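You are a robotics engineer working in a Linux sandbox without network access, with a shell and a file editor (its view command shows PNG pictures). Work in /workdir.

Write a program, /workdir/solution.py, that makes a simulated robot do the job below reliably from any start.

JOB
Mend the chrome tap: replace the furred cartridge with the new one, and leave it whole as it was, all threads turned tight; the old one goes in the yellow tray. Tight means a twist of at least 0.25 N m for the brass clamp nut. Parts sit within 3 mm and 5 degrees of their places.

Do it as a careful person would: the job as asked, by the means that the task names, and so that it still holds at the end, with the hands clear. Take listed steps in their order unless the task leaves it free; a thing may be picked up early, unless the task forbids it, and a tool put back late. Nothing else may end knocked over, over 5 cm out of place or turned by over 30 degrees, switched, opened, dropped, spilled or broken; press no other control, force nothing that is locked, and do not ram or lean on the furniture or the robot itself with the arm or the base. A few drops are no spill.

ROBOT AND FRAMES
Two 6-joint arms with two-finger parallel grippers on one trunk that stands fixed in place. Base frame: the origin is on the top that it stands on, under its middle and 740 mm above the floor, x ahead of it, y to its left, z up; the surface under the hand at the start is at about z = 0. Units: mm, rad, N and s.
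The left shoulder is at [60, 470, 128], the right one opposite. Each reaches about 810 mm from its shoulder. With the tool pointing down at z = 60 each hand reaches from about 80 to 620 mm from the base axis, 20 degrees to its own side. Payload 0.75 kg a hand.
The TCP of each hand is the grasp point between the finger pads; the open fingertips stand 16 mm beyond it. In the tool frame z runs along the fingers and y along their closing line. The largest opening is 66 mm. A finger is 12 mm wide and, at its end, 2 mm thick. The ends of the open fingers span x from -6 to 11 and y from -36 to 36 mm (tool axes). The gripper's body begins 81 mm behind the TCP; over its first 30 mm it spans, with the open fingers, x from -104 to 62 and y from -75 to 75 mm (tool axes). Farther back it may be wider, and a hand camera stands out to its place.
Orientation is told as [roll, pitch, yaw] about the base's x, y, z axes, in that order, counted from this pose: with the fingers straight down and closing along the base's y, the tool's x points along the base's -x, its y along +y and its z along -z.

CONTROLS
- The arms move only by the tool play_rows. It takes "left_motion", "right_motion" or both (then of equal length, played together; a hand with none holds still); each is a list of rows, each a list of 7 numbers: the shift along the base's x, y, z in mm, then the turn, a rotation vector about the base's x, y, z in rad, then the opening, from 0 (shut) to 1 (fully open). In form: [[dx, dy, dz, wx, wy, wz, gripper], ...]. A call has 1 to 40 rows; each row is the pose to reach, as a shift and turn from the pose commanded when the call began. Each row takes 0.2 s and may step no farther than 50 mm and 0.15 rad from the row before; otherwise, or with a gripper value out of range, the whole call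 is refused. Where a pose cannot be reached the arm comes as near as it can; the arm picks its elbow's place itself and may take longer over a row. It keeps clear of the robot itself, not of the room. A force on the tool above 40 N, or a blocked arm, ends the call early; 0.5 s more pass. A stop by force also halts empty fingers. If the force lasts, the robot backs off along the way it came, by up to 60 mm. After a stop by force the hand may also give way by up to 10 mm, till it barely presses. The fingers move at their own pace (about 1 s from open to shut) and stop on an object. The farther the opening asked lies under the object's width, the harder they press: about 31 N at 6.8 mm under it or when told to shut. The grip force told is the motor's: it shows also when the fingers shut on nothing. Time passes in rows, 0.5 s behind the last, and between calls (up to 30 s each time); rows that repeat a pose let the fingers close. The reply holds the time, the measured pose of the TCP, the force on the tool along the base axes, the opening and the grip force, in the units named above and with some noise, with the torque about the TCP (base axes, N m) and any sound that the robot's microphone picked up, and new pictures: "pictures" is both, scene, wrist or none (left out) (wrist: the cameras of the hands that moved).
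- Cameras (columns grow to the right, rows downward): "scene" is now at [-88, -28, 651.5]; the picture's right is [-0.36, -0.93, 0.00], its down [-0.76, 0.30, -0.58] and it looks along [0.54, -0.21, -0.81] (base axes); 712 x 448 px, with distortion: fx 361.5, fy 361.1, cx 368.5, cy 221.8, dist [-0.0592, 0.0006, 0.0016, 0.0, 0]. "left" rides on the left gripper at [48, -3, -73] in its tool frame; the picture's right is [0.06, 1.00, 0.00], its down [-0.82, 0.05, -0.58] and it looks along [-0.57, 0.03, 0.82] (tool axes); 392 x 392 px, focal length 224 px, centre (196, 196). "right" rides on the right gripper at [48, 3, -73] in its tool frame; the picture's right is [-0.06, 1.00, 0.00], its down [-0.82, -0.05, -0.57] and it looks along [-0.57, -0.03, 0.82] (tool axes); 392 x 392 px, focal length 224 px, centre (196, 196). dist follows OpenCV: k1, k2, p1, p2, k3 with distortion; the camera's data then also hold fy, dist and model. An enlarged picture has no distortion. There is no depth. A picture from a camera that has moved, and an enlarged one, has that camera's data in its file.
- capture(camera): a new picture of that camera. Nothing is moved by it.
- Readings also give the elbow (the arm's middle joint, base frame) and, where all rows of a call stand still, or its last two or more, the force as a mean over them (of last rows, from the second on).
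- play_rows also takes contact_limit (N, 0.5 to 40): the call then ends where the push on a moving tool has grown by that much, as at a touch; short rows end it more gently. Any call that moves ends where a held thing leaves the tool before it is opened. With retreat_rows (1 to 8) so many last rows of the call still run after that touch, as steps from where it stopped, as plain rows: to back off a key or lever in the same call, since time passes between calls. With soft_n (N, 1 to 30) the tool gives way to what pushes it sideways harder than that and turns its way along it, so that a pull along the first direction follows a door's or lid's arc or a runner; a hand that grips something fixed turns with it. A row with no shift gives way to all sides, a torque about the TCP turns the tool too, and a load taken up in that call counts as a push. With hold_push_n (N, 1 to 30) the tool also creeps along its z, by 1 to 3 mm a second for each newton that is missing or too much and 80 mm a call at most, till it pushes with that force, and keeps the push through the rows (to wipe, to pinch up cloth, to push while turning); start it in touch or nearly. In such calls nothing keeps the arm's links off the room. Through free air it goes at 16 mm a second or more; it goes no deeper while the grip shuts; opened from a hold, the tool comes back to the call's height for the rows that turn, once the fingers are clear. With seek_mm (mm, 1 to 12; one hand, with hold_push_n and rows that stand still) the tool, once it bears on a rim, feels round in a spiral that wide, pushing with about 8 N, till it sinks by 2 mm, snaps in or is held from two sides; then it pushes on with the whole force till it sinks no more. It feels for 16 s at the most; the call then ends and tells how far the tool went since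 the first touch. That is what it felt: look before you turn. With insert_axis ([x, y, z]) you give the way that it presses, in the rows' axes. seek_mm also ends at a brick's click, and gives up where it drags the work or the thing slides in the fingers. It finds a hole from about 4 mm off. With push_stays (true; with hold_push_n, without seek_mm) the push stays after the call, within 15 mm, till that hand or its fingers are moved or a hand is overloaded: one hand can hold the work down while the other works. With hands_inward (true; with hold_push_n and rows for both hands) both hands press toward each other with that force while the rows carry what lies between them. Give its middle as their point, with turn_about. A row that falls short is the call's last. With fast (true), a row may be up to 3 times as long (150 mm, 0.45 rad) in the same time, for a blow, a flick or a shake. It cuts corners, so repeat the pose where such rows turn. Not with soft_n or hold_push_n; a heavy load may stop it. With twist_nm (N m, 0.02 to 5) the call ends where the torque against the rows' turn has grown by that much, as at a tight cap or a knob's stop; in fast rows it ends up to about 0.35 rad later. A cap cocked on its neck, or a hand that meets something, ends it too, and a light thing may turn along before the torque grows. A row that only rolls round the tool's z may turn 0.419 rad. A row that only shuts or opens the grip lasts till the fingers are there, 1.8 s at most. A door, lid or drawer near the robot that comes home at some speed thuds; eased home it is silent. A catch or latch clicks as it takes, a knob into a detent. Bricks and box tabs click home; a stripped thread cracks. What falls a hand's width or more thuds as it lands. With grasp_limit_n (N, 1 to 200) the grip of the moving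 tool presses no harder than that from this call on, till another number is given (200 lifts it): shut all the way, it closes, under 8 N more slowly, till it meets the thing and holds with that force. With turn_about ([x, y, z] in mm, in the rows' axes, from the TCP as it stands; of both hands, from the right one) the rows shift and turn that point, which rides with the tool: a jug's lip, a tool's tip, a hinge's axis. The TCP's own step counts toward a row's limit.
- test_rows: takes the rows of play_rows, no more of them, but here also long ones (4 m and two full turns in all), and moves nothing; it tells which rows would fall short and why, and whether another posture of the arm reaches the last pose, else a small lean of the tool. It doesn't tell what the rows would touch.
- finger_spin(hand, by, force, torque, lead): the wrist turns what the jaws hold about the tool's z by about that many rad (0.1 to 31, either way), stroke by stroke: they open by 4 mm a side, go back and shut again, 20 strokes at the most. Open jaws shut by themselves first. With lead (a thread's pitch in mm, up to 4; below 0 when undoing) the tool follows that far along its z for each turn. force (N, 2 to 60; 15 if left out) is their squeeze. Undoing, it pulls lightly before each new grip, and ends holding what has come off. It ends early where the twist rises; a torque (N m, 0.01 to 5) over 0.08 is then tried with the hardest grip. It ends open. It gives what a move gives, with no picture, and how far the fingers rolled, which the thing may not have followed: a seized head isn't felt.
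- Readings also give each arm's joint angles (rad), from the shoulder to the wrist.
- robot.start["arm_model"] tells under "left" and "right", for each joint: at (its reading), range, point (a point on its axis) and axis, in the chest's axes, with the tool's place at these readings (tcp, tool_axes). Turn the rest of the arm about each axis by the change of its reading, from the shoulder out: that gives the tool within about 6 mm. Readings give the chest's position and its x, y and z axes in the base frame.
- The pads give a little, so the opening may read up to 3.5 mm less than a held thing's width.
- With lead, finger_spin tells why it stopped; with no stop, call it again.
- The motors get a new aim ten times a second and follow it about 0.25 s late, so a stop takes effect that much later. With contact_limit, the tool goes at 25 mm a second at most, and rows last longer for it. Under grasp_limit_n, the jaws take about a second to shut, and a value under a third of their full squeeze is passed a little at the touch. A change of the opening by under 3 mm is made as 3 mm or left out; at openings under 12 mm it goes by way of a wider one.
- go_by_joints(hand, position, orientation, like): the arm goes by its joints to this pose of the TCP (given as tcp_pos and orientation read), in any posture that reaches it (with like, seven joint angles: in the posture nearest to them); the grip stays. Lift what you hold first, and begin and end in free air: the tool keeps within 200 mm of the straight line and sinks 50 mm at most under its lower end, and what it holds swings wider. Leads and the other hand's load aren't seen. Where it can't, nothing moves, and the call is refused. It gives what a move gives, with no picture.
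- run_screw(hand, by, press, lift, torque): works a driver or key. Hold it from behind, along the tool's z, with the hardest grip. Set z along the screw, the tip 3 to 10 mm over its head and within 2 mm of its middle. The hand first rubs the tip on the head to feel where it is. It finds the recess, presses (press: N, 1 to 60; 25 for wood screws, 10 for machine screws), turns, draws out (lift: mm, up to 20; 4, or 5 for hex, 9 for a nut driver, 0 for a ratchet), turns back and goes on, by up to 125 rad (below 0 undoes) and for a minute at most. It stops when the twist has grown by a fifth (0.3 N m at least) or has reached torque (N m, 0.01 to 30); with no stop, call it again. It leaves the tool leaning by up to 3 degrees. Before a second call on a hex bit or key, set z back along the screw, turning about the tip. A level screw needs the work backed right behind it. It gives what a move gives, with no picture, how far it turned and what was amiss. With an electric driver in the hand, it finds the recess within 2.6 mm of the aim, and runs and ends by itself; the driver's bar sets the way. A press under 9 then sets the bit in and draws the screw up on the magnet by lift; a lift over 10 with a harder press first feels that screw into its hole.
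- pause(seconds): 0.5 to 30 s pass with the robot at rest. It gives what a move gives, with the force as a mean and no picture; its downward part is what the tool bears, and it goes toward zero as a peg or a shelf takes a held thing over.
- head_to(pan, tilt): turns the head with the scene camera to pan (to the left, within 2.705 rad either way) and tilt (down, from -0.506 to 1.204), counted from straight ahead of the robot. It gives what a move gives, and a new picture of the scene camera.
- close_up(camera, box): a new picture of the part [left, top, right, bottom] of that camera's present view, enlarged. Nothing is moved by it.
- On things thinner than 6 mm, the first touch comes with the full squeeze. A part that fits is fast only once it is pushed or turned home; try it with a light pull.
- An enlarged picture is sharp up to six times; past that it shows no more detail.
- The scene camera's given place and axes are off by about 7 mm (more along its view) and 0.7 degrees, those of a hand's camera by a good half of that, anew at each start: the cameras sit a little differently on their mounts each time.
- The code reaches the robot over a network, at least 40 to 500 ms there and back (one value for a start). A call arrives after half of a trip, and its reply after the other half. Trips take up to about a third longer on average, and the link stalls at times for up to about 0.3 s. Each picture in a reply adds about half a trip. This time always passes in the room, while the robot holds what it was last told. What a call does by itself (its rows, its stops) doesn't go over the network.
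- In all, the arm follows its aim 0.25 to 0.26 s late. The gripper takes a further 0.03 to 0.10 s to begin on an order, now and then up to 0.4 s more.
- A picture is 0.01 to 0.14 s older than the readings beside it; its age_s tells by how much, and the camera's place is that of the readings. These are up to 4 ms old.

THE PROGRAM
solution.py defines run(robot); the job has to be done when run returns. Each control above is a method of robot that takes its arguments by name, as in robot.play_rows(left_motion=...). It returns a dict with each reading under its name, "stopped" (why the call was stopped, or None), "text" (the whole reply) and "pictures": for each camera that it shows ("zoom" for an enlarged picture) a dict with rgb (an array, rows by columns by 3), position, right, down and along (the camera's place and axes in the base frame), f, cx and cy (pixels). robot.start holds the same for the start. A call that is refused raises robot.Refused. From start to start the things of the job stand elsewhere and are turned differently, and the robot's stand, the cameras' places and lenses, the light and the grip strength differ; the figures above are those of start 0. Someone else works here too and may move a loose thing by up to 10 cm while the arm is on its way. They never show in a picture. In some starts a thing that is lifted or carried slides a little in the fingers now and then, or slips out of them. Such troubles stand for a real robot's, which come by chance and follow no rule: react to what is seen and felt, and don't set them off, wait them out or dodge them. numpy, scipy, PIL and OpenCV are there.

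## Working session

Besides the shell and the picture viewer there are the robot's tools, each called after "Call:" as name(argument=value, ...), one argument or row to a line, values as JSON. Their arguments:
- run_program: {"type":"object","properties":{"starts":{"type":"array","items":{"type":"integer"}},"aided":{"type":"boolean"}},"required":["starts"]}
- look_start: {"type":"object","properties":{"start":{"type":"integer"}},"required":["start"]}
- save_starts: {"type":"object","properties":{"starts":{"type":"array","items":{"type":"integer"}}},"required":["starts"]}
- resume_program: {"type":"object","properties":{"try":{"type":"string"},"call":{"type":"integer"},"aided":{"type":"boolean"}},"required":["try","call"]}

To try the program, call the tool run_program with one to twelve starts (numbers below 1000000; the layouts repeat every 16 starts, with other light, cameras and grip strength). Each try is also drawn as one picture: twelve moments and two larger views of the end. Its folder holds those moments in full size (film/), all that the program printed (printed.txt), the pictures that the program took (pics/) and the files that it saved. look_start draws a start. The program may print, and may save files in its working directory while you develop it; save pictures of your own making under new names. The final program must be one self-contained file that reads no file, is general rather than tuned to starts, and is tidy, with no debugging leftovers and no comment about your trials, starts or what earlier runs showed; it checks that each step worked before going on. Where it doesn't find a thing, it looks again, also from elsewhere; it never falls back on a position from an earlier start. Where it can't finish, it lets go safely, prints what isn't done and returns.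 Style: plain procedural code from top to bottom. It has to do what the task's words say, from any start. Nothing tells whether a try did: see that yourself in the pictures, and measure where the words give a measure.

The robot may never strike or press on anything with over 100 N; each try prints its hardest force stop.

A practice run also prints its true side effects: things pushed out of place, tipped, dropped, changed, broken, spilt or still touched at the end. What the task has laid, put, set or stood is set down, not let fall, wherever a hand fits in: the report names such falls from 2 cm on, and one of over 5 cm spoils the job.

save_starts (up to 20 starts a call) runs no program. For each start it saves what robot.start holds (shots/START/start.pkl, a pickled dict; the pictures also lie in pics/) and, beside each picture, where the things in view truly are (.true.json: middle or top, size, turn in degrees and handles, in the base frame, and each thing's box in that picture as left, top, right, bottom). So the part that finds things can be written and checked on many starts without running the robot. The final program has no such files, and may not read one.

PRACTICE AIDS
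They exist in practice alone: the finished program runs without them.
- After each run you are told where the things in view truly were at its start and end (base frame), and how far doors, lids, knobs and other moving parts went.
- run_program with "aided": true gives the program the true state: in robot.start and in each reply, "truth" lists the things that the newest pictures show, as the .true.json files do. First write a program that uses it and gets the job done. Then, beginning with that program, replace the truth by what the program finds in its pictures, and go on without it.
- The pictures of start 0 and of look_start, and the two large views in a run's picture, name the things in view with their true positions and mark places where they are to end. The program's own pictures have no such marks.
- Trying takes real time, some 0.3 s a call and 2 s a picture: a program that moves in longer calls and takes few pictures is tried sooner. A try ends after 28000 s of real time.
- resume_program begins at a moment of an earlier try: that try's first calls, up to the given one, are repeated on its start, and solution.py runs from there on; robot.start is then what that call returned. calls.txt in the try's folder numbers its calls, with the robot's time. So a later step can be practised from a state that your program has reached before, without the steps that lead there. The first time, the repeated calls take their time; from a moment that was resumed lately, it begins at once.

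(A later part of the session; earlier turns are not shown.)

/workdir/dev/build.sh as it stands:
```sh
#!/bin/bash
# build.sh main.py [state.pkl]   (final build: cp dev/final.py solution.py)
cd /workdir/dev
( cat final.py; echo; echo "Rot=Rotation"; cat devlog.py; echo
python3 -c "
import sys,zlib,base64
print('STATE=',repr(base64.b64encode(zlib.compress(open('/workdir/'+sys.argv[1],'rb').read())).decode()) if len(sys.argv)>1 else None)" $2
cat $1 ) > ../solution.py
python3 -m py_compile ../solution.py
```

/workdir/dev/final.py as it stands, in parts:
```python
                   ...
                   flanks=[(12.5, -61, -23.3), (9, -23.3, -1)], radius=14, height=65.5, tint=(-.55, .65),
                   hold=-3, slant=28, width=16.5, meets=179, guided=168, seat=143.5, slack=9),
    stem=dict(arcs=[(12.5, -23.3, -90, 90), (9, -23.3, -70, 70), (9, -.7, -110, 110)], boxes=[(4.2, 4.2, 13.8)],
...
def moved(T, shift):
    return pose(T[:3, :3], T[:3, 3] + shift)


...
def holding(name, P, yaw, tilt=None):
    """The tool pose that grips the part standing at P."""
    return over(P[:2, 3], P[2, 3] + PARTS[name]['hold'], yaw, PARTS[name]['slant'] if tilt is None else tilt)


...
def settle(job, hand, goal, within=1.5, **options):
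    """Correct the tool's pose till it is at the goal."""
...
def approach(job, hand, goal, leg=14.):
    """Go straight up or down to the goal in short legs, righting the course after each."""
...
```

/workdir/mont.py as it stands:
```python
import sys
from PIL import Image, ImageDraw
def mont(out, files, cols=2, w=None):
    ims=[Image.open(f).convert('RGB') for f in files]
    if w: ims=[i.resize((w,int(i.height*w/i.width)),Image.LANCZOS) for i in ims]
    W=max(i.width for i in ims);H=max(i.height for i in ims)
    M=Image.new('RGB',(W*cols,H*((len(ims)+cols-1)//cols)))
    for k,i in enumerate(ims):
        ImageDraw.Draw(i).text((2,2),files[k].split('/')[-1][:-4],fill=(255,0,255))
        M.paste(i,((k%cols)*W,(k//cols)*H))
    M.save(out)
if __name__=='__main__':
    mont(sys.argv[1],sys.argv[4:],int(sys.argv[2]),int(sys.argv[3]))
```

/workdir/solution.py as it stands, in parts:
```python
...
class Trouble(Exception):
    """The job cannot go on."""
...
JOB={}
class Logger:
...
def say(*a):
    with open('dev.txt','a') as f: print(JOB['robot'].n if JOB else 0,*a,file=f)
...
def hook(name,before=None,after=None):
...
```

```bash
cd /workdir; python3 - <<'E'
import re,glob,numpy as np
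old=[];new=[]
for f in sorted(glob.glob('runs/0[456]*/dev.txt')):
    for l in open(f):
        m=re.search(r'grip cartridge p \[(.*?)\] o \[(.*?)\].* w ([\d.]+)',l)
        if m:
            p=np.array(m.group(1).split(),float);o=np.array(m.group(2).split(),float)
            (old if p[2]>120 else new).append((p[2],float(m.group(3)),abs(o[1])))
for n,a in(('old',old),('new',new)):
    a=np.array(sorted(a));print(n,len(a),a[:,0].mean().round(1),a[:,0].std().round(2));print(a[:14].tolist());print(a[-4:].tolist());print('misses',a[abs(a[:,1]-16.5)>1].tolist())
E
grep -h "SLIPPED" runs/05[05]*/dev.txt runs/06[345]*/dev.txt | grep -v deliberate | cut -d' ' -f2- | sort | uniq -c; grep -n "def take_old" -A24 dev/final.py
```

```text
old 75 141.7 1.44
[[137.6, 22.4, 35.0], [138.8, 20.1, 35.1], [139.3, 16.5, 34.9], [139.5, 16.4, 34.6], [139.8, 16.6, 34.9], [139.8, 19.6, 35.1], [139.8, 19.8, 34.7], [139.9, 16.3, 35.1], [140.0, 16.3, 35.0], [140.1, 16.3, 34.7], [140.1, 16.4, 35.0], [140.1, 16.6, 35.0], [140.2, 16.6, 34.6], [140.3, 16.4, 34.9]]
[[144.4, 16.6, 35.5], [144.5, 16.3, 35.4], [144.5, 16.4, 35.3], [144.6, 16.3, 35.4]]
misses [[137.6, 22.4, 35.0], [138.8, 20.1, 35.1], [139.8, 19.6, 35.1], [139.8, 19.8, 34.7], [141.4, 15.0, 35.4]]
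new 73 71.5 1.03
[[68.4, 23.1, 27.4], [69.1, 23.3, 27.4], [70.0, 16.4, 27.7], [70.0, 16.4, 27.7], [70.1, 16.5, 28.1], [70.3, 16.3, 27.8], [70.3, 16.6, 27.5], [70.3, 16.6, 28.1], [70.4, 16.6, 28.0], [70.5, 16.4, 27.6], [70.6, 16.3, 27.8], [70.6, 16.4, 27.8], [70.6, 16.4, 28.0], [70.7, 16.4, 28.1]]
[[73.5, 16.6, 28.1], [73.7, 16.3, 28.0], [73.9, 16.2, 28.5], [74.4, 16.6, 28.3]]
misses [[68.4, 23.1, 27.4], [69.1, 23.3, 27.4]]
      4 !! SLIPPED the fingers missed the old cartridge
      6 !! SLIPPED the fingers missed the shroud
      5 !! SLIPPED the lever slipped out of the fingers
      3 !! SLIPPED the nut slipped out of the fingers
1439:def take_old(job):
1440-    """Lift the old cartridge out of the tap by its neck."""
1441-    P = upright(job['axis'], PARTS['cartridge']['seat'])
1442-    usual = bearing(job, 'right', job['axis'])
1443-    go(job, 'right', moved(over(job['axis'], 190, usual, 35), 2 * AWAY['right']), 30, 1.)
1444-    for yaw in (usual, usual - 10, usual + 10):
1445-        go(job, 'right', over(job['axis'], 190, yaw, 35), 20)
1446-        shown, seen = fit_part(look(job, 'right'), dict(PARTS['stem'], pairs=[]), P, (4, 4, 4), (0, 0, .03))
1447-        if seen > .55:
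1448-            break
1449-    else:
1450-        raise Trouble('the old cartridge is not to be seen in the tap')
1451-    across = tool(job, 'right')[:3, 1]
1452-    P = moved(P, across * (across @ gap(shown, P)[:3]))
1453-    approach(job, 'right', holding('cartridge', P, yaw, 35))
1454-    settle(job, 'right', holding('cartridge', P, yaw, 35))
1455-    if not take_hold(job, 'right', 'cartridge', P):
1456-        raise Slipped('the fingers missed the old cartridge')
1457-    lift_clear(job, 'right')
1458-    leave_tap(job, 'right')
1459-
1460-
1461-def lying_at(spot):
1462-    """The pose of a cartridge, its foot just touching down, that is being laid on its side at a spot."""
1463-    return upright(spot[:2, 3], 50.5, 110 + heading(spot)) @ small([16, 0, 0, 0, np.radians(65), 0])
```

```bash
cd /workdir/dev; python3 - <<'E'
s=open('final.py').read()
def rep(a,b):
    global s
    assert s.count(a)==1,(s.count(a),a)
    s=s.replace(a,b)
rep('hold=-3, slant=28','hold=-2, slant=28')
rep('''    approach(job, 'right', holding('cartridge', P, yaw, 35))
    settle(job, 'right', holding('cartridge', P, yaw, 35))
''','''    goal = moved(holding('cartridge', P, yaw, 35), [0, 0, 1.5])  # slanting fingertips reach lower, towards its shoulder
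    approach(job, 'right', goal)
    settle(job, 'right', goal)
''')
open('final.py','w').write(s)
E
python3 lint.py; cp final.py old/final_v60.py; cp final.py ../solution.py
```

```text
unused []
1732 lines, longest [(120, 74), (120, 245), (120, 385), (120, 737), (120, 936), (120, 1453)]
```

Call:
run_program(
  starts=[1024,1025,1026,1027,1028,1029,1030,1031,1032,1033,1034,1035],
)

```text
start 1024: the program ran to its end; ended at 967 s after 618 calls; force stops 0; side effects: none; picture: runs/066_start1024/film.png
truly, at the start (base frame, mm): new cartridge middle [375.0, -184.0, 49.0], turned 121.0 degrees; chrome shroud middle [290.0, 40.0, 120.0], turned -90.0 degrees; chrome tap lever middle [257.0, 40.0, 152.0], turned -90.0 degrees; yellow tray top [150.0, -175.0, 13.0], turned -90.0 degrees; mixer tap body middle [244.0, 40.0, 62.0], turned -90.0 degrees; plumbing job board middle [250.0, 40.0, 14.0], turned -90.0 degrees; yellow tray middle [150.0, -175.0, 24.0], turned -90.0 degrees; tap leaflet middle [520.0, 40.0, 133.0], turned -90.0 degrees
truly, at the end (base frame, mm): new cartridge middle [289.0, 41.0, 118.0], turned 89.0 degrees; chrome shroud middle [289.0, 41.0, 120.0], turned -92.0 degrees; chrome tap lever middle [256.0, 42.0, 152.0], turned -91.0 degrees; furred cartridge middle [145.0, -186.0, 25.0], turned -161.0 degrees; yellow tray top [150.0, -175.0, 13.0], turned -90.0 degrees; yellow tray middle [150.0, -175.0, 24.0], turned -90.0 degrees; mixer tap body middle [243.0, 41.0, 62.0], turned -90.0 degrees; plumbing job board middle [250.0, 40.0, 14.0], turned -90.0 degrees; tap leaflet middle [520.0, 40.0, 133.0], turned -90.0 degrees
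The tap has its new cartridge and is whole again; the old one is in the tray.

start 1025: the program ran to its end; ended at 675 s after 599 calls; force stops 0; side effects: none; picture: runs/066_start1025/film.png
truly, at the start (base frame, mm): new cartridge middle [405.0, -91.0, 49.0], turned 173.0 degrees; chrome shroud middle [390.0, 40.0, 120.0], turned -90.0 degrees; chrome tap lever middle [357.0, 40.0, 152.0], turned -90.0 degrees; yellow tray top [250.0, -175.0, 13.0], turned -90.0 degrees; yellow tray middle [250.0, -175.0, 24.0], turned -90.0 degrees; mixer tap body middle [344.0, 40.0, 62.0], turned -90.0 degrees; plumbing job board middle [350.0, 40.0, 14.0], turned -90.0 degrees; tap leaflet middle [624.0, 48.0, 133.0], turned -90.0 degrees
truly, at the end (base frame, mm): new cartridge middle [389.0, 41.0, 118.0], turned -89.0 degrees; chrome shroud middle [389.0, 41.0, 120.0], turned -89.0 degrees; chrome tap lever middle [356.0, 41.0, 152.0], turned -90.0 degrees; furred cartridge middle [254.0, -187.0, 26.0], turned 20.0 degrees; yellow tray top [250.0, -175.0, 13.0], turned -90.0 degrees; yellow tray middle [250.0, -175.0, 24.0], turned -90.0 degrees; mixer tap body middle [342.0, 41.0, 62.0], turned -90.0 degrees; plumbing job board middle [350.0, 40.0, 14.0], turned -90.0 degrees; tap leaflet middle [624.0, 48.0, 133.0], turned -90.0 degrees
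The tap has its new cartridge and is whole again; the old one is in the tray.

start 1026: the program ran to its end; ended at 672 s after 584 calls; force stops 0; side effects: none; picture: runs/066_start1026/film.png
truly, at the start (base frame, mm): new cartridge middle [485.0, -90.0, 49.0], turned -7.0 degrees; chrome shroud middle [390.0, 40.0, 120.0], turned -90.0 degrees; chrome tap lever middle [357.0, 40.0, 152.0], turned -90.0 degrees; yellow tray top [250.0, -175.0, 13.0], turned -90.0 degrees; mixer tap body middle [344.0, 40.0, 62.0], turned -90.0 degrees; yellow tray middle [250.0, -175.0, 24.0], turned -90.0 degrees; plumbing job board middle [350.0, 40.0, 14.0], turned -90.0 degrees; tap leaflet middle [620.0, 40.0, 133.0], turned -90.0 degrees
truly, at the end (base frame, mm): chrome shroud middle [389.0, 41.0, 120.0], turned -90.0 degrees; chrome tap lever middle [356.0, 41.0, 152.0], turned -90.0 degrees; furred cartridge middle [256.0, -181.0, 26.0], turned 16.0 degrees; yellow tray top [250.0, -175.0, 13.0], turned -90.0 degrees; yellow tray middle [250.0, -175.0, 24.0], turned -90.0 degrees; mixer tap body middle [343.0, 41.0, 62.0], turned -90.0 degrees; plumbing job board middle [350.0, 40.0, 14.0], turned -90.0 degrees; tap leaflet middle [620.0, 40.0, 133.0], turned -90.0 degrees
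The tap has its new cartridge and is whole again; the old one is in the tray.

start 1027: the program ran to its end; ended at 901 s after 611 calls; force stops 0; side effects: none; picture: runs/066_start1027/film.png
truly, at the start (base frame, mm): new cartridge middle [335.0, -122.0, 49.0], turned -19.0 degrees; chrome shroud middle [390.0, 40.0, 120.0], turned -90.0 degrees; chrome tap lever middle [357.0, 40.0, 152.0], turned -90.0 degrees; yellow tray top [250.0, -175.0, 13.0], turned -90.0 degrees; mixer tap body middle [344.0, 40.0, 62.0], turned -90.0 degrees; yellow tray middle [250.0, -175.0, 24.0], turned -90.0 degrees; plumbing job board middle [350.0, 40.0, 14.0], turned -90.0 degrees; tap leaflet middle [620.0, 40.0, 133.0], turned -90.0 degrees
truly, at the end (base frame, mm): new cartridge middle [389.0, 41.0, 118.0], turned -92.0 degrees; chrome shroud middle [389.0, 41.0, 120.0], turned -93.0 degrees; chrome tap lever middle [356.0, 41.0, 152.0], turned -90.0 degrees; furred cartridge middle [254.0, -184.0, 26.0], turned 19.0 degrees; yellow tray top [250.0, -175.0, 13.0], turned -90.0 degrees; yellow tray middle [250.0, -175.0, 24.0], turned -90.0 degrees; mixer tap body middle [343.0, 41.0, 62.0], turned -90.0 degrees; plumbing job board middle [350.0, 40.0, 14.0], turned -90.0 degrees; tap leaflet middle [620.0, 40.0, 133.0], turned -90.0 degrees
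The tap has its new cartridge and is whole again; the old one is in the tray.

start 1028: the program ran to its end; ended at 723 s after 593 calls; force stops 0; side effects: none; picture: runs/066_start1028/film.png
truly, at the start (base frame, mm): new cartridge middle [456.0, -102.0, 49.0], turned -109.0 degrees; chrome shroud middle [390.0, 40.0, 120.0], turned -90.0 degrees; chrome tap lever middle [357.0, 40.0, 152.0], turned -90.0 degrees; yellow tray top [250.0, -175.0, 13.0], turned -90.0 degrees; yellow tray middle [250.0, -175.0, 24.0], turned -90.0 degrees; mixer tap body middle [344.0, 40.0, 62.0], turned -90.0 degrees; plumbing job board middle [350.0, 40.0, 14.0], turned -90.0 degrees; tap leaflet middle [620.0, 40.0, 133.0], turned -90.0 degrees
truly, at the end (base frame, mm): new cartridge middle [389.0, 41.0, 118.0], turned -90.0 degrees; chrome shroud middle [389.0, 41.0, 120.0], turned -89.0 degrees; chrome tap lever middle [356.0, 41.0, 152.0], turned -90.0 degrees; furred cartridge middle [254.0, -181.0, 26.0], turned 19.0 degrees; yellow tray top [250.0, -175.0, 13.0], turned -90.0 degrees; yellow tray middle [250.0, -175.0, 24.0], turned -90.0 degrees; mixer tap body middle [343.0, 41.0, 62.0], turned -90.0 degrees; plumbing job board middle [350.0, 40.0, 14.0], turned -90.0 degrees; tap leaflet middle [620.0, 40.0, 133.0], turned -90.0 degrees
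The tap has its new cartridge and is whole again; the old one is in the tray.

start 1029: the program ran to its end; ended at 834 s after 607 calls; force stops 0; side effects: none; picture: runs/066_start1029/film.png
truly, at the start (base frame, mm): new cartridge middle [370.0, -169.0, 49.0], turned -135.0 degrees; chrome shroud middle [290.0, -10.0, 120.0], turned -90.0 degrees; chrome tap lever middle [257.0, -10.0, 152.0], turned -90.0 degrees; yellow tray top [150.0, -225.0, 13.0], turned -90.0 degrees; mixer tap body middle [244.0, -10.0, 62.0], turned -90.0 degrees; plumbing job board middle [250.0, -10.0, 14.0], turned -90.0 degrees; yellow tray middle [150.0, -225.0, 24.0], turned -90.0 degrees; tap leaflet middle [520.0, -10.0, 133.0], turned -90.0 degrees
truly, at the end (base frame, mm): new cartridge middle [289.0, -9.0, 118.0], turned -90.0 degrees; chrome shroud middle [289.0, -9.0, 120.0], turned -92.0 degrees; chrome tap lever middle [256.0, -8.0, 152.0], turned -91.0 degrees; furred cartridge middle [145.0, -238.0, 25.0], turned -159.0 degrees; yellow tray top [150.0, -225.0, 13.0], turned -90.0 degrees; yellow tray middle [150.0, -225.0, 24.0], turned -90.0 degrees; mixer tap body middle [243.0, -9.0, 62.0], turned -90.0 degrees; plumbing job board middle [250.0, -10.0, 14.0], turned -90.0 degrees; tap leaflet middle [520.0, -10.0, 133.0], turned -90.0 degrees
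The tap has its new cartridge and is whole again; the old one is in the tray.

start 1030: the program ran to its end; ended at 697 s after 605 calls; force stops 0; side effects: none; picture: runs/066_start1030/film.png
truly, at the start (base frame, mm): new cartridge middle [453.0, -109.0, 49.0], turned -140.0 degrees; chrome shroud middle [390.0, 40.0, 120.0], turned -90.0 degrees; chrome tap lever middle [357.0, 40.0, 152.0], turned -90.0 degrees; yellow tray top [250.0, -175.0, 13.0], turned -90.0 degrees; yellow tray middle [250.0, -175.0, 24.0], turned -90.0 degrees; mixer tap body middle [344.0, 40.0, 62.0], turned -90.0 degrees; plumbing job board middle [350.0, 40.0, 14.0], turned -90.0 degrees; tap leaflet middle [620.0, 40.0, 133.0], turned -90.0 degrees
truly, at the end (base frame, mm): chrome shroud middle [389.0, 41.0, 120.0], turned -89.0 degrees; chrome tap lever middle [356.0, 41.0, 152.0], turned -90.0 degrees; furred cartridge middle [250.0, -187.0, 25.0], turned 18.0 degrees; yellow tray top [250.0, -175.0, 13.0], turned -90.0 degrees; yellow tray middle [250.0, -175.0, 24.0], turned -90.0 degrees; mixer tap body middle [343.0, 41.0, 62.0], turned -90.0 degrees; plumbing job board middle [350.0, 40.0, 14.0], turned -90.0 degrees; tap leaflet middle [620.0, 40.0, 133.0], turned -90.0 degrees
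The tap has its new cartridge and is whole again; the old one is in the tray.

start 1031: the program ran to its end; ended at 959 s after 615 calls; force stops 0; side effects: none; picture: runs/066_start1031/film.png
truly, at the start (base frame, mm): new cartridge middle [358.0, -104.0, 49.0], turned -118.0 degrees; chrome shroud middle [390.0, 40.0, 120.0], turned -90.0 degrees; chrome tap lever middle [357.0, 40.0, 152.0], turned -90.0 degrees; yellow tray top [250.0, -175.0, 13.0], turned -90.0 degrees; yellow tray middle [250.0, -175.0, 24.0], turned -90.0 degrees; mixer tap body middle [344.0, 40.0, 62.0], turned -90.0 degrees; plumbing job board middle [350.0, 40.0, 14.0], turned -90.0 degrees; tap leaflet middle [620.0, 40.0, 133.0], turned -90.0 degrees
truly, at the end (base frame, mm): new cartridge middle [389.0, 40.0, 118.0], turned -90.0 degrees; chrome shroud middle [389.0, 40.0, 120.0], turned -90.0 degrees; chrome tap lever middle [356.0, 40.0, 152.0], turned -90.0 degrees; furred cartridge middle [254.0, -181.0, 26.0], turned 17.0 degrees; yellow tray top [250.0, -175.0, 13.0], turned -90.0 degrees; yellow tray middle [250.0, -175.0, 24.0], turned -90.0 degrees; mixer tap body middle [343.0, 40.0, 62.0], turned -90.0 degrees; plumbing job board middle [350.0, 40.0, 14.0], turned -90.0 degrees; tap leaflet middle [620.0, 40.0, 133.0], turned -90.0 degrees
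The tap has its new cartridge and is whole again; the old one is in the tray.

start 1032: the program ran to its end; ended at 939 s after 623 calls; force stops 0; side effects: none; picture: runs/066_start1032/film.png
truly, at the start (base frame, mm): new cartridge middle [364.0, -189.0, 49.0], turned -81.0 degrees; chrome shroud middle [390.0, 40.0, 120.0], turned -90.0 degrees; chrome tap lever middle [357.0, 40.0, 152.0], turned -90.0 degrees; yellow tray top [250.0, -175.0, 13.0], turned -90.0 degrees; yellow tray middle [250.0, -175.0, 24.0], turned -90.0 degrees; mixer tap body middle [344.0, 40.0, 62.0], turned -90.0 degrees; plumbing job board middle [350.0, 40.0, 14.0], turned -90.0 degrees; tap leaflet middle [625.0, 46.0, 133.0], turned -90.0 degrees
truly, at the end (base frame, mm): chrome shroud middle [391.0, 41.0, 120.0], turned -90.0 degrees; chrome tap lever middle [358.0, 41.0, 152.0], turned -91.0 degrees; furred cartridge middle [252.0, -181.0, 26.0], turned 18.0 degrees; yellow tray top [250.0, -175.0, 13.0], turned -90.0 degrees; yellow tray middle [250.0, -175.0, 24.0], turned -90.0 degrees; mixer tap body middle [344.0, 41.0, 62.0], turned -90.0 degrees; plumbing job board middle [350.0, 40.0, 14.0], turned -90.0 degrees; tap leaflet middle [625.0, 46.0, 133.0], turned -90.0 degrees
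Setback: the fingers missed the ring.
The tap has its new cartridge and is whole again; the old one is in the tray.

start 1033: the program ran to its end; ended at 749 s after 612 calls; force stops 0; side effects: none; picture: runs/066_start1033/film.png
truly, at the start (base frame, mm): new cartridge middle [377.0, -180.0, 49.0], turned -136.0 degrees; chrome shroud middle [390.0, 40.0, 120.0], turned -90.0 degrees; chrome tap lever middle [357.0, 40.0, 152.0], turned -90.0 degrees; yellow tray top [250.0, -175.0, 13.0], turned -90.0 degrees; yellow tray middle [250.0, -175.0, 24.0], turned -90.0 degrees; mixer tap body middle [344.0, 40.0, 62.0], turned -90.0 degrees; plumbing job board middle [350.0, 40.0, 14.0], turned -90.0 degrees; tap leaflet middle [620.0, 40.0, 133.0], turned -90.0 degrees
truly, at the end (base frame, mm): new cartridge middle [389.0, 41.0, 118.0], turned -90.0 degrees; chrome shroud middle [389.0, 41.0, 120.0], turned -90.0 degrees; chrome tap lever middle [356.0, 41.0, 152.0], turned -90.0 degrees; furred cartridge middle [269.0, -187.0, 25.0], turned 19.0 degrees; yellow tray top [251.0, -178.0, 13.0], turned -91.0 degrees; yellow tray middle [251.0, -178.0, 24.0], turned -91.0 degrees; mixer tap body middle [343.0, 41.0, 62.0], turned -90.0 degrees; plumbing job board middle [350.0, 40.0, 14.0], turned -90.0 degrees; tap leaflet middle [620.0, 40.0, 133.0], turned -90.0 degrees
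The tap has its new cartridge and is whole again; the old one is in the tray.

start 1034: the program ran to its end; ended at 812 s after 651 calls; force stops 0; side effects: none; picture: runs/066_start1034/film.png
truly, at the start (base frame, mm): new cartridge middle [364.0, -102.0, 49.0], turned 15.0 degrees; chrome shroud middle [390.0, 40.0, 120.0], turned -90.0 degrees; chrome tap lever middle [357.0, 40.0, 152.0], turned -90.0 degrees; yellow tray top [250.0, -175.0, 13.0], turned -90.0 degrees; yellow tray middle [250.0, -175.0, 24.0], turned -90.0 degrees; mixer tap body middle [344.0, 40.0, 62.0], turned -90.0 degrees; plumbing job board middle [350.0, 40.0, 14.0], turned -90.0 degrees; tap leaflet middle [620.0, 40.0, 133.0], turned -90.0 degrees
truly, at the end (base frame, mm): new cartridge middle [389.0, 41.0, 118.0], turned 89.0 degrees; chrome shroud middle [389.0, 41.0, 120.0], turned -92.0 degrees; chrome tap lever middle [356.0, 41.0, 152.0], turned -90.0 degrees; furred cartridge middle [254.0, -181.0, 26.0], turned 18.0 degrees; yellow tray top [250.0, -175.0, 13.0], turned -90.0 degrees; yellow tray middle [250.0, -175.0, 24.0], turned -90.0 degrees; mixer tap body middle [343.0, 41.0, 62.0], turned -90.0 degrees; plumbing job board middle [350.0, 40.0, 14.0], turned -90.0 degrees; tap leaflet middle [620.0, 40.0, 133.0], turned -90.0 degrees
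The tap has its new cartridge and is whole again; the old one is in the tray.

start 1035: the program ran to its end; ended at 723 s after 594 calls; force stops 0; side effects: none; picture: runs/066_start1035/film.png
truly, at the start (base frame, mm): new cartridge middle [486.0, -128.0, 49.0], turned -165.0 degrees; chrome shroud middle [390.0, 40.0, 120.0], turned -90.0 degrees; chrome tap lever middle [357.0, 40.0, 152.0], turned -90.0 degrees; yellow tray top [250.0, -175.0, 13.0], turned -90.0 degrees; yellow tray middle [250.0, -175.0, 24.0], turned -90.0 degrees; mixer tap body middle [344.0, 40.0, 62.0], turned -90.0 degrees; plumbing job board middle [350.0, 40.0, 14.0], turned -90.0 degrees; tap leaflet middle [620.0, 40.0, 133.0], turned -90.0 degrees
truly, at the end (base frame, mm): chrome shroud middle [390.0, 41.0, 120.0], turned -90.0 degrees; chrome tap lever middle [357.0, 41.0, 152.0], turned -90.0 degrees; furred cartridge middle [253.0, -180.0, 26.0], turned 19.0 degrees; yellow tray top [250.0, -175.0, 13.0], turned -90.0 degrees; yellow tray middle [250.0, -175.0, 24.0], turned -90.0 degrees; mixer tap body middle [344.0, 41.0, 62.0], turned -90.0 degrees; plumbing job board middle [350.0, 40.0, 14.0], turned -90.0 degrees; tap leaflet middle [620.0, 40.0, 133.0], turned -90.0 degrees
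The tap has its new cartridge and is whole again; the old one is in the tray.
```

View /workdir/runs/066_start1033/film.png

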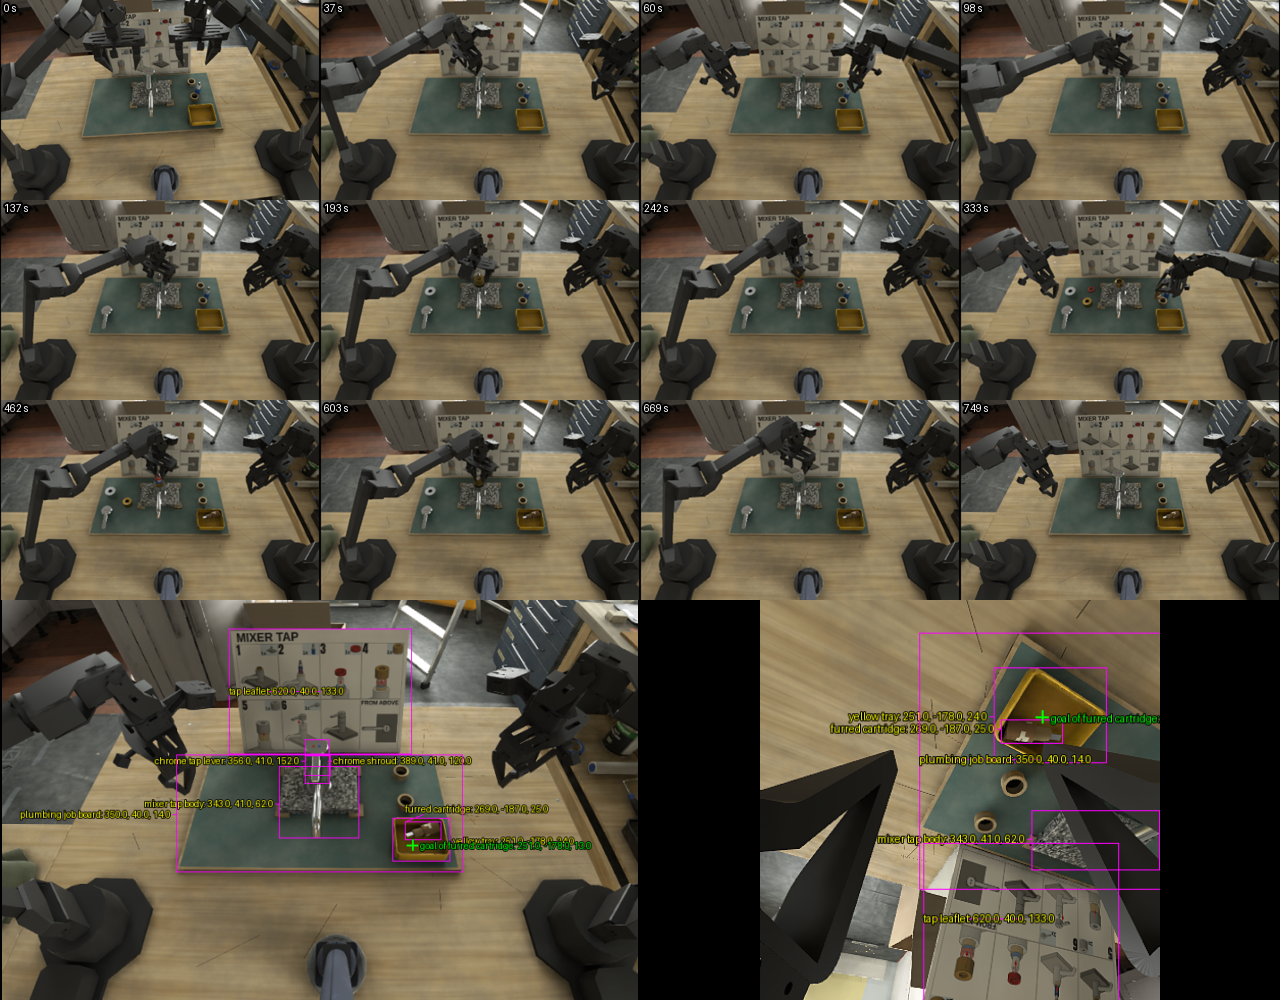

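```bash
cd /workdir; ls runs/066_start1033 runs/066_start1033/pics | head -30; python3 - <<'E'
import re,glob,numpy as np
for name,zs in (('ring',100),('nut',100),('shroud',100),('lever',100)):
  A={0:[],1:[]}
  for f in sorted(glob.glob('runs/0[456]*/dev.txt')):
    for l in open(f):
        m=re.search(r'grip %s p \[(.*?)\] o \[(.*?)\].* w ([\d.]+)'%name,l)
        if m:
            p=np.array(m.group(1).split(),float);A[int(p[2]>zs)].append((p[2],float(m.group(3))))
  for k,a in A.items():
    a=np.array(sorted(a));w=np.median(a[:,1]);print(name,'tap' if k else 'mat',len(a),a[:,0].mean().round(1),a[:,0].std().round(2),a[:3].tolist(),a[-3:].tolist(),'odd',a[abs(a[:,1]-w)>1.5].tolist())
E
```

```text
runs/066_start1033:
calls.txt
film
film.png
pics
printed.txt
solution.py

runs/066_start1033/pics:
000_left.json
000_left.png
000_right.json
000_right.png
000_scene.json
000_scene.png
003_scene.json
003_scene.png
004_zoom.json
004_zoom.png
007_zoom.json
007_zoom.png
010_zoom.json
010_zoom.png
013_zoom.json
013_zoom.png
017_zoom.json
017_zoom.png
021_zoom.json
021_zoom.png
025_zoom.json
ring mat 74 25.7 0.62 [[24.4, 30.1], [24.5, 30.0], [24.5, 30.0]] [[26.9, 30.0], [26.9, 30.4], [27.2, 30.8]] odd []
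ring tap 73 137.1 1.92 [[132.6, 30.0], [132.9, 30.0], [133.7, 30.2]] [[140.7, 30.4], [140.8, 30.1], [142.4, 30.0]] odd []
nut mat 87 29.7 0.92 [[27.9, 41.1], [28.2, 40.3], [28.2, 40.9]] [[31.9, 39.9], [31.9, 41.0], [32.1, 41.0]] odd [[28.7, 0.0], [29.0, 0.0], [29.3, 0.0], [30.8, 0.0]]
nut tap 694 129.7 2.44 [[122.4, 40.7], [122.7, 40.2], [122.9, 40.1]] [[137.4, 40.0], [137.5, 41.0], [137.7, 41.1]] odd []
shroud mat 75 31.8 1.16 [[29.6, 48.5], [29.6, 48.6], [30.1, 48.6]] [[34.8, 48.5], [34.9, 47.2], [35.8, 48.6]] odd []
shroud tap 93 124.8 1.55 [[120.2, 40.2], [121.3, 40.2], [121.7, 48.6]] [[127.5, 48.5], [128.7, 48.5], [128.7, 48.7]] odd [[120.2, 40.2], [121.3, 40.2], [122.6, 40.2], [125.0, 40.2], [127.0, 40.2], [127.1, 40.2]]
lever mat 80 31.0 1.06 [[29.3, 46.9], [29.3, 47.2], [29.7, 46.9]] [[34.0, 46.9], [34.0, 47.0], [34.1, 47.0]] odd []
lever tap 90 163.2 1.58 [[159.3, 46.6], [159.7, 46.8], [160.0, 47.0]] [[167.2, 47.0], [167.3, 47.1], [168.3, 46.8]] odd []
```

```bash
cd /workdir; head -3 runs/066_start1033/calls.txt; grep -n "right" runs/066_start1033/calls.txt | sed -n '28,75p' | cut -c1-150; ls runs/066_start1033/pics | grep png | sed -n '35,60p' | tr '\n' ' '; ls runs/066_start1032/pics | grep png | sed -n '28,50p' | tr '\n' ' '
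```

```text
1 2.4 s play_rows
2 4.9 s play_rows
3 6.1 s head_to
240_zoom.png 259_zoom.png 265_zoom.png 274_zoom.png 278_zoom.png 301_zoom.png 307_zoom.png 309_right.png 318_zoom.png 319_zoom.png 323_zoom.png 326_zoom.png 334_zoom.png 339_zoom.png 342_zoom.png 351_zoom.png 362_zoom.png 364_zoom.png 380_zoom.png 382_zoom.png 387_zoom.png 390_zoom.png 399_zoom.png 403_zoom.png 407_zoom.png 418_zoom.png 118_zoom.png 137_zoom.png 144_zoom.png 160_zoom.png 208_zoom.png 218_zoom.png 225_zoom.png 238_zoom.png 254_zoom.png 272_zoom.png 278_zoom.png 289_zoom.png 293_zoom.png 316_zoom.png 322_zoom.png 324_right.png 333_zoom.png 334_zoom.png 338_zoom.png 341_zoom.png 352_zoom.png 356_zoom.png 359_zoom.png 
```

```bash
cd /workdir; A=runs/066_start1033/pics; B=runs/066_start1032/pics; python3 mont.py /tmp/m.png 5 260 $A/274_zoom.png $A/301_zoom.png $A/307_zoom.png $A/309_right.png $A/318_zoom.png $B/208_zoom.png $B/218_zoom.png $B/225_zoom.png $B/238_zoom.png $B/254_zoom.png; sed -n '305,320p' runs/066_start1033/calls.txt | tr '\n' ';'; echo;  sed -n '222,256p' runs/066_start1032/calls.txt | tr '\n' ';'
```

```text
305 381.7 s play_rows;306 382.6 s play_rows;307 383.4 s play_rows;308 384.2 s play_rows;309 385.1 s play_rows;310 387.7 s play_rows;311 388.9 s pause;312 389.0 s close_up;313 391.0 s play_rows;314 392.4 s play_rows;315 393.5 s play_rows;316 394.5 s play_rows;317 396.1 s play_rows;318 399.0 s play_rows;319 401.3 s play_rows;320 403.0 s play_rows;
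222 349.0 s play_rows;223 350.7 s play_rows;224 351.9 s play_rows;225 353.0 s play_rows;226 354.1 s play_rows;227 355.2 s play_rows;228 356.4 s play_rows;229 357.5 s play_rows;230 358.8 s play_rows;231 360.1 s play_rows;232 361.5 s pause;233 361.9 s close_up;234 364.4 s play_rows;235 366.1 s play_rows;236 367.8 s play_rows;237 369.5 s play_rows;238 370.9 s pause;239 371.2 s close_up;240 372.8 s play_rows;241 373.9 s play_rows;242 375.1 s play_rows;243 376.2 s play_rows;244 377.3 s play_rows;245 379.5 s play_rows;246 381.2 s play_rows;247 383.2 s play_rows;248 385.4 s play_rows;249 385.8 s close_up;250 389.2 s play_rows;251 391.3 s play_rows;252 392.7 s pause;253 393.1 s close_up;254 394.9 s play_rows;255 396.3 s play_rows;256 397.8 s play_rows;
```

View /tmp/m.png

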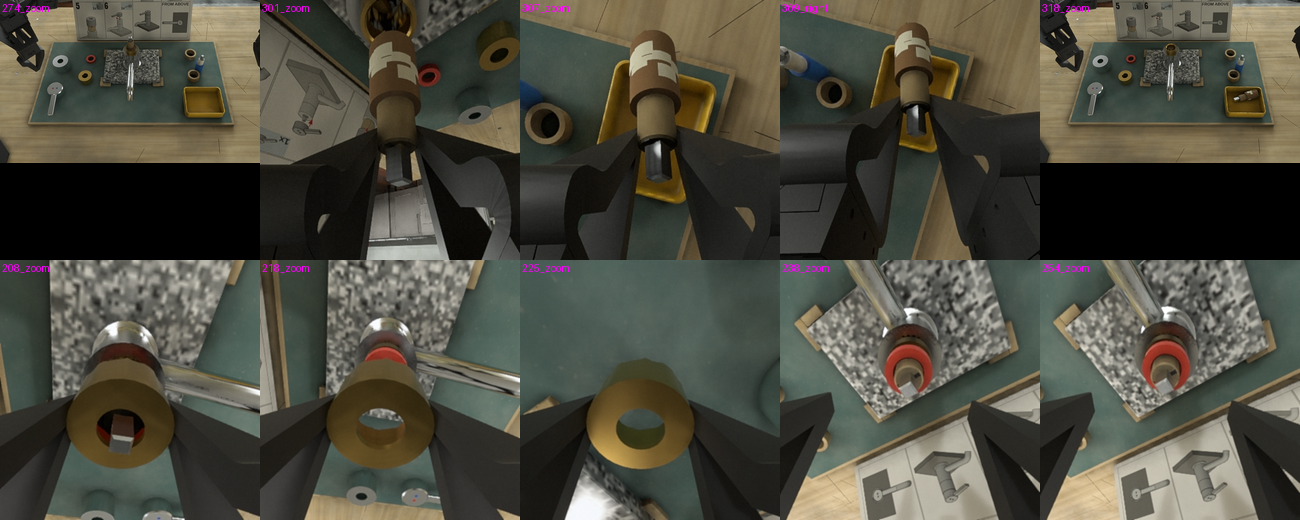

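```bash
cd /workdir/dev; cat > m3.py <<'E'
_run=run
def run(robot):
    L=Logger(robot);JOB['robot']=L;np.random.seed(None)
    new=[t for t in (robot.start['truth']['things'] if isinstance(robot.start['truth'],dict) else robot.start['truth']) if t['name']=='new cartridge'][0]
    kind={453:0,358:1,364:2,377:3,486:4,477:5}.get(int(round(new['centre'][0])),0)
    armed=[1]
    def stop(why):
        if armed: armed.pop();raise Trouble('forced stop '+why)
    if kind==0: hook('set_down',before=lambda job,name:name=='lever' and stop('lever over the tap'))
    if kind==1: hook('lay_in_tray',before=lambda job,t:stop('old cartridge in hand'))
    if kind==2: hook('push_home',before=lambda job,h,t:h=='right' and stop('new cartridge over the tap'))
    if kind==3: hook('nut_lifts',before=lambda job:stop('nut on the thread'))
    if kind==4: hook('fetch',after=lambda r,job,h,name:name=='ring' and stop('ring just lifted from the mat'))
    if kind==5: hook('pull_lever',before=lambda job,a:stop('lever gripped on its stem'))
    hook('get_ready',before=lambda job:setattr(L,'job',job))
    try: _run(L)
    except Exception as e:
        say(traceback.format_exc()[-600:]);print('CRASHED',L.n,repr(e))
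E
./build.sh m3.py
```

```text
(no output)
```

Call:
run_program(
  starts=[214,215,216,217,219,221],
  aided=true,
)

```text
start 214: the program ran to its end; ended at 147 s after 91 calls; force stops 0; side effects: none; picture: runs/067_start214/film.png
truly, at the start (base frame, mm): new cartridge middle [453.0, -109.0, 49.0], turned -140.0 degrees; chrome shroud middle [390.0, 40.0, 120.0], turned -90.0 degrees; chrome tap lever middle [357.0, 40.0, 152.0], turned -90.0 degrees; yellow tray top [250.0, -175.0, 13.0], turned -90.0 degrees; yellow tray middle [250.0, -175.0, 24.0], turned -90.0 degrees; mixer tap body middle [344.0, 40.0, 62.0], turned -90.0 degrees; plumbing job board middle [350.0, 40.0, 14.0], turned -90.0 degrees; tap leaflet middle [620.0, 40.0, 133.0], turned -90.0 degrees
truly, at the end (base frame, mm): new cartridge middle [453.0, -109.0, 49.0], turned -140.0 degrees; chrome shroud middle [390.0, 40.0, 120.0], turned -90.0 degrees; chrome tap lever middle [263.0, 271.0, 22.0], turned -88.0 degrees; furred cartridge middle [390.0, 40.0, 118.0], turned -90.0 degrees; yellow tray top [250.0, -175.0, 13.0], turned -90.0 degrees; yellow tray middle [250.0, -175.0, 24.0], turned -90.0 degrees; mixer tap body middle [344.0, 40.0, 62.0], turned -90.0 degrees; plumbing job board middle [350.0, 40.0, 14.0], turned -90.0 degrees; tap leaflet middle [620.0, 40.0, 133.0], turned -90.0 degrees
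Stopped: forced stop lever over the tap. Not done: take the lever off; take the shroud off; take the nut off; take the ring off; lay the old cartridge in the tray; put the new cartridge in; put the ring back; put the nut back; put the shroud back; put the lever back.

start 215: the program ran to its end; ended at 356 s after 277 calls; force stops 1, the hardest at 40 N; side effects: none; picture: runs/067_start215/film.png
truly, at the start (base frame, mm): new cartridge middle [358.0, -104.0, 49.0], turned -118.0 degrees; chrome shroud middle [390.0, 40.0, 120.0], turned -90.0 degrees; chrome tap lever middle [357.0, 40.0, 152.0], turned -90.0 degrees; yellow tray top [250.0, -175.0, 13.0], turned -90.0 degrees; mixer tap body middle [344.0, 40.0, 62.0], turned -90.0 degrees; plumbing job board middle [350.0, 40.0, 14.0], turned -90.0 degrees; yellow tray middle [250.0, -175.0, 24.0], turned -90.0 degrees; tap leaflet middle [620.0, 40.0, 133.0], turned -90.0 degrees
truly, at the end (base frame, mm): new cartridge middle [358.0, -104.0, 49.0], turned -118.0 degrees; red thrust ring middle [422.0, 186.0, 14.0], turned -52.0 degrees; brass clamp nut middle [337.0, 193.0, 23.0], turned -111.0 degrees; chrome shroud middle [388.0, 276.0, 28.0], turned -89.0 degrees; chrome tap lever middle [263.0, 274.0, 22.0], turned -89.0 degrees; furred cartridge middle [242.0, -56.0, 22.0], turned 20.0 degrees; yellow tray top [250.0, -175.0, 13.0], turned -90.0 degrees; yellow tray middle [250.0, -175.0, 24.0], turned -90.0 degrees; mixer tap body middle [343.0, 42.0, 62.0], turned -90.0 degrees; plumbing job board middle [350.0, 40.0, 14.0], turned -90.0 degrees; tap leaflet middle [620.0, 40.0, 133.0], turned -90.0 degrees
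Stopped: forced stop old cartridge in hand. Not done: lay the old cartridge in the tray; put the new cartridge in; put the ring back; put the nut back; put the shroud back; put the lever back.

start 216: the program ran to its end; ended at 458 s after 307 calls; force stops 0; side effects: none; picture: runs/067_start216/film.png
truly, at the start (base frame, mm): new cartridge middle [364.0, -189.0, 49.0], turned -81.0 degrees; chrome shroud middle [390.0, 40.0, 120.0], turned -90.0 degrees; chrome tap lever middle [357.0, 40.0, 152.0], turned -90.0 degrees; yellow tray top [250.0, -175.0, 13.0], turned -90.0 degrees; yellow tray middle [250.0, -175.0, 24.0], turned -90.0 degrees; mixer tap body middle [344.0, 40.0, 62.0], turned -90.0 degrees; plumbing job board middle [350.0, 40.0, 14.0], turned -90.0 degrees; tap leaflet middle [625.0, 46.0, 133.0], turned -90.0 degrees
truly, at the end (base frame, mm): new cartridge middle [240.0, -55.0, 22.0], turned 22.0 degrees; red thrust ring middle [425.0, 184.0, 14.0], turned -80.0 degrees; brass clamp nut middle [340.0, 187.0, 23.0], turned -111.0 degrees; chrome shroud middle [390.0, 275.0, 28.0], turned -90.0 degrees; chrome tap lever middle [261.0, 273.0, 22.0], turned -88.0 degrees; furred cartridge middle [255.0, -187.0, 26.0], turned 21.0 degrees; yellow tray top [250.0, -175.0, 13.0], turned -90.0 degrees; yellow tray middle [250.0, -175.0, 24.0], turned -90.0 degrees; mixer tap body middle [344.0, 40.0, 62.0], turned -90.0 degrees; plumbing job board middle [350.0, 40.0, 14.0], turned -90.0 degrees; tap leaflet middle [625.0, 46.0, 133.0], turned -90.0 degrees
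Stopped: forced stop new cartridge over the tap. Not done: put the new cartridge in; put the ring back; put the nut back; put the shroud back; put the lever back.

start 217: the program ran to its end; ended at 234 s after 177 calls; force stops 0; side effects: none; picture: runs/067_start217/film.png
truly, at the start (base frame, mm): new cartridge middle [377.0, -180.0, 49.0], turned -136.0 degrees; chrome shroud middle [390.0, 40.0, 120.0], turned -90.0 degrees; chrome tap lever middle [357.0, 40.0, 152.0], turned -90.0 degrees; yellow tray top [250.0, -175.0, 13.0], turned -90.0 degrees; yellow tray middle [250.0, -175.0, 24.0], turned -90.0 degrees; mixer tap body middle [344.0, 40.0, 62.0], turned -90.0 degrees; plumbing job board middle [350.0, 40.0, 14.0], turned -90.0 degrees; tap leaflet middle [620.0, 40.0, 133.0], turned -90.0 degrees
truly, at the end (base frame, mm): new cartridge middle [377.0, -180.0, 49.0], turned -136.0 degrees; brass clamp nut middle [390.0, 41.0, 124.0], turned 16.0 degrees; chrome shroud middle [389.0, 275.0, 28.0], turned -89.0 degrees; chrome tap lever middle [259.0, 274.0, 22.0], turned -89.0 degrees; furred cartridge middle [390.0, 41.0, 118.0], turned -89.0 degrees; yellow tray top [250.0, -175.0, 13.0], turned -90.0 degrees; yellow tray middle [250.0, -175.0, 24.0], turned -90.0 degrees; mixer tap body middle [343.0, 41.0, 62.0], turned -90.0 degrees; plumbing job board middle [350.0, 40.0, 14.0], turned -90.0 degrees; tap leaflet middle [620.0, 40.0, 133.0], turned -90.0 degrees
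Stopped: forced stop nut on the thread. Not done: take the nut off; take the ring off; lay the old cartridge in the tray; put the new cartridge in; put the ring back; put the nut back; put the shroud back; put the lever back.

start 219: the program ran to its end; ended at 545 s after 379 calls; force stops 0; side effects: none; picture: runs/067_start219/film.png
truly, at the start (base frame, mm): new cartridge middle [486.0, -128.0, 49.0], turned -165.0 degrees; chrome shroud middle [390.0, 40.0, 120.0], turned -90.0 degrees; chrome tap lever middle [357.0, 40.0, 152.0], turned -90.0 degrees; yellow tray top [250.0, -175.0, 13.0], turned -90.0 degrees; yellow tray middle [250.0, -175.0, 24.0], turned -90.0 degrees; mixer tap body middle [344.0, 40.0, 62.0], turned -90.0 degrees; plumbing job board middle [350.0, 40.0, 14.0], turned -90.0 degrees; tap leaflet middle [620.0, 40.0, 133.0], turned -90.0 degrees
truly, at the end (base frame, mm): new cartridge middle [390.0, 40.0, 118.0], turned -91.0 degrees; red thrust ring middle [425.0, 184.0, 14.0], turned -50.0 degrees; brass clamp nut middle [340.0, 189.0, 23.0], turned -112.0 degrees; chrome shroud middle [391.0, 273.0, 28.0], turned -89.0 degrees; chrome tap lever middle [260.0, 272.0, 22.0], turned -89.0 degrees; furred cartridge middle [254.0, -182.0, 26.0], turned 19.0 degrees; yellow tray top [250.0, -175.0, 13.0], turned -90.0 degrees; yellow tray middle [250.0, -175.0, 24.0], turned -90.0 degrees; mixer tap body middle [344.0, 40.0, 62.0], turned -90.0 degrees; plumbing job board middle [350.0, 40.0, 14.0], turned -90.0 degrees; tap leaflet middle [620.0, 40.0, 133.0], turned -90.0 degrees
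Stopped: forced stop ring just lifted from the mat. Not done: put the ring back; put the nut back; put the shroud back; put the lever back.

start 221: the program ran to its end; ended at 122 s after 76 calls; force stops 0; side effects: none; picture: runs/067_start221/film.png
truly, at the start (base frame, mm): new cartridge middle [477.0, -98.0, 49.0], turned -63.0 degrees; chrome shroud middle [390.0, 40.0, 120.0], turned -90.0 degrees; chrome tap lever middle [357.0, 40.0, 152.0], turned -90.0 degrees; yellow tray top [250.0, -175.0, 13.0], turned -90.0 degrees; yellow tray middle [250.0, -175.0, 24.0], turned -90.0 degrees; mixer tap body middle [344.0, 40.0, 62.0], turned -90.0 degrees; plumbing job board middle [350.0, 40.0, 14.0], turned -90.0 degrees; tap leaflet middle [621.0, 49.0, 133.0], turned -90.0 degrees
truly, at the end (base frame, mm): new cartridge middle [477.0, -98.0, 49.0], turned -63.0 degrees; chrome shroud middle [390.0, 40.0, 120.0], turned -90.0 degrees; chrome tap lever middle [357.0, 40.0, 152.0], turned -90.0 degrees; yellow tray top [250.0, -175.0, 13.0], turned -90.0 degrees; yellow tray middle [250.0, -175.0, 24.0], turned -90.0 degrees; mixer tap body middle [344.0, 40.0, 62.0], turned -90.0 degrees; plumbing job board middle [350.0, 40.0, 14.0], turned -90.0 degrees; tap leaflet middle [621.0, 49.0, 133.0], turned -90.0 degrees
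Stopped: forced stop lever gripped on its stem. Not done: take the lever off; take the shroud off; take the nut off; take the ring off; lay the old cartridge in the tray; put the new cartridge in; put the ring back; put the nut back; put the shroud back; put the lever back.
```

```bash
cd /workdir; cp dev/old/final_v60.py solution.py; grep -n -B6 -A8 "stopped" runs/067_start215/dev.txt | cut -c1-200 | tail -40
```

```text
13-79   held [6.3 0.1 2.4] yaw 0.3
14-84   creep True 5 calls, miss [-1.9  0.6 -0.3] Fz 2.5
15-87 == strip shroud
16-91   fit shroud (3, 3, 0) [  0.4  -0.  139. ] lean [ 0. -0.] yaw -0 seen 0.80 | T  [391, 41, 120] y-90 t0
17-99 grip shroud p [  3.2  -1.7 126.9] o [  0.   -8.1 -34.8] F [2.0, -2.7, 6.5] Tz 0.03 w 48.6 q6 0.35
18-101   creep False 2 calls, miss [ 0.1 -0.1 31.9] Fz -12.2
19:105 !! stopped in row 2 (left hand): the force on the tool passed its limit at 40 N (the readings are from after the 
20-110   fit shroud (10, 2, 10) [  0.6  -0.  138.8] lean [-0.   0.1] yaw -35 seen 0.79 | T  [389, 41, 120] y-89 t0
21-110   held [  2.    0.2 -11.4] yaw -34.6
22-112   creep False 2 calls, miss [ 0.3  0.2 31.8] Fz -23.1
23-116 !! heard: pop
24-121   fit shroud (10, 2, 10) [  1.2   0.1 208.3] lean [-1.   0.6] yaw -35 seen 0.96 | T  [390, 41, 189] y-89 t1
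25-121   held [  1.8   0.1 -10.4] yaw -34.5
26-121 == set_down shroud
27-127   fit shroud (10, 2, 10) [  0.4 236.4  65.6] lean [0.2 0.5] yaw -35 seen 0.94 | T  [388, 277, 47] y-89 t0
```

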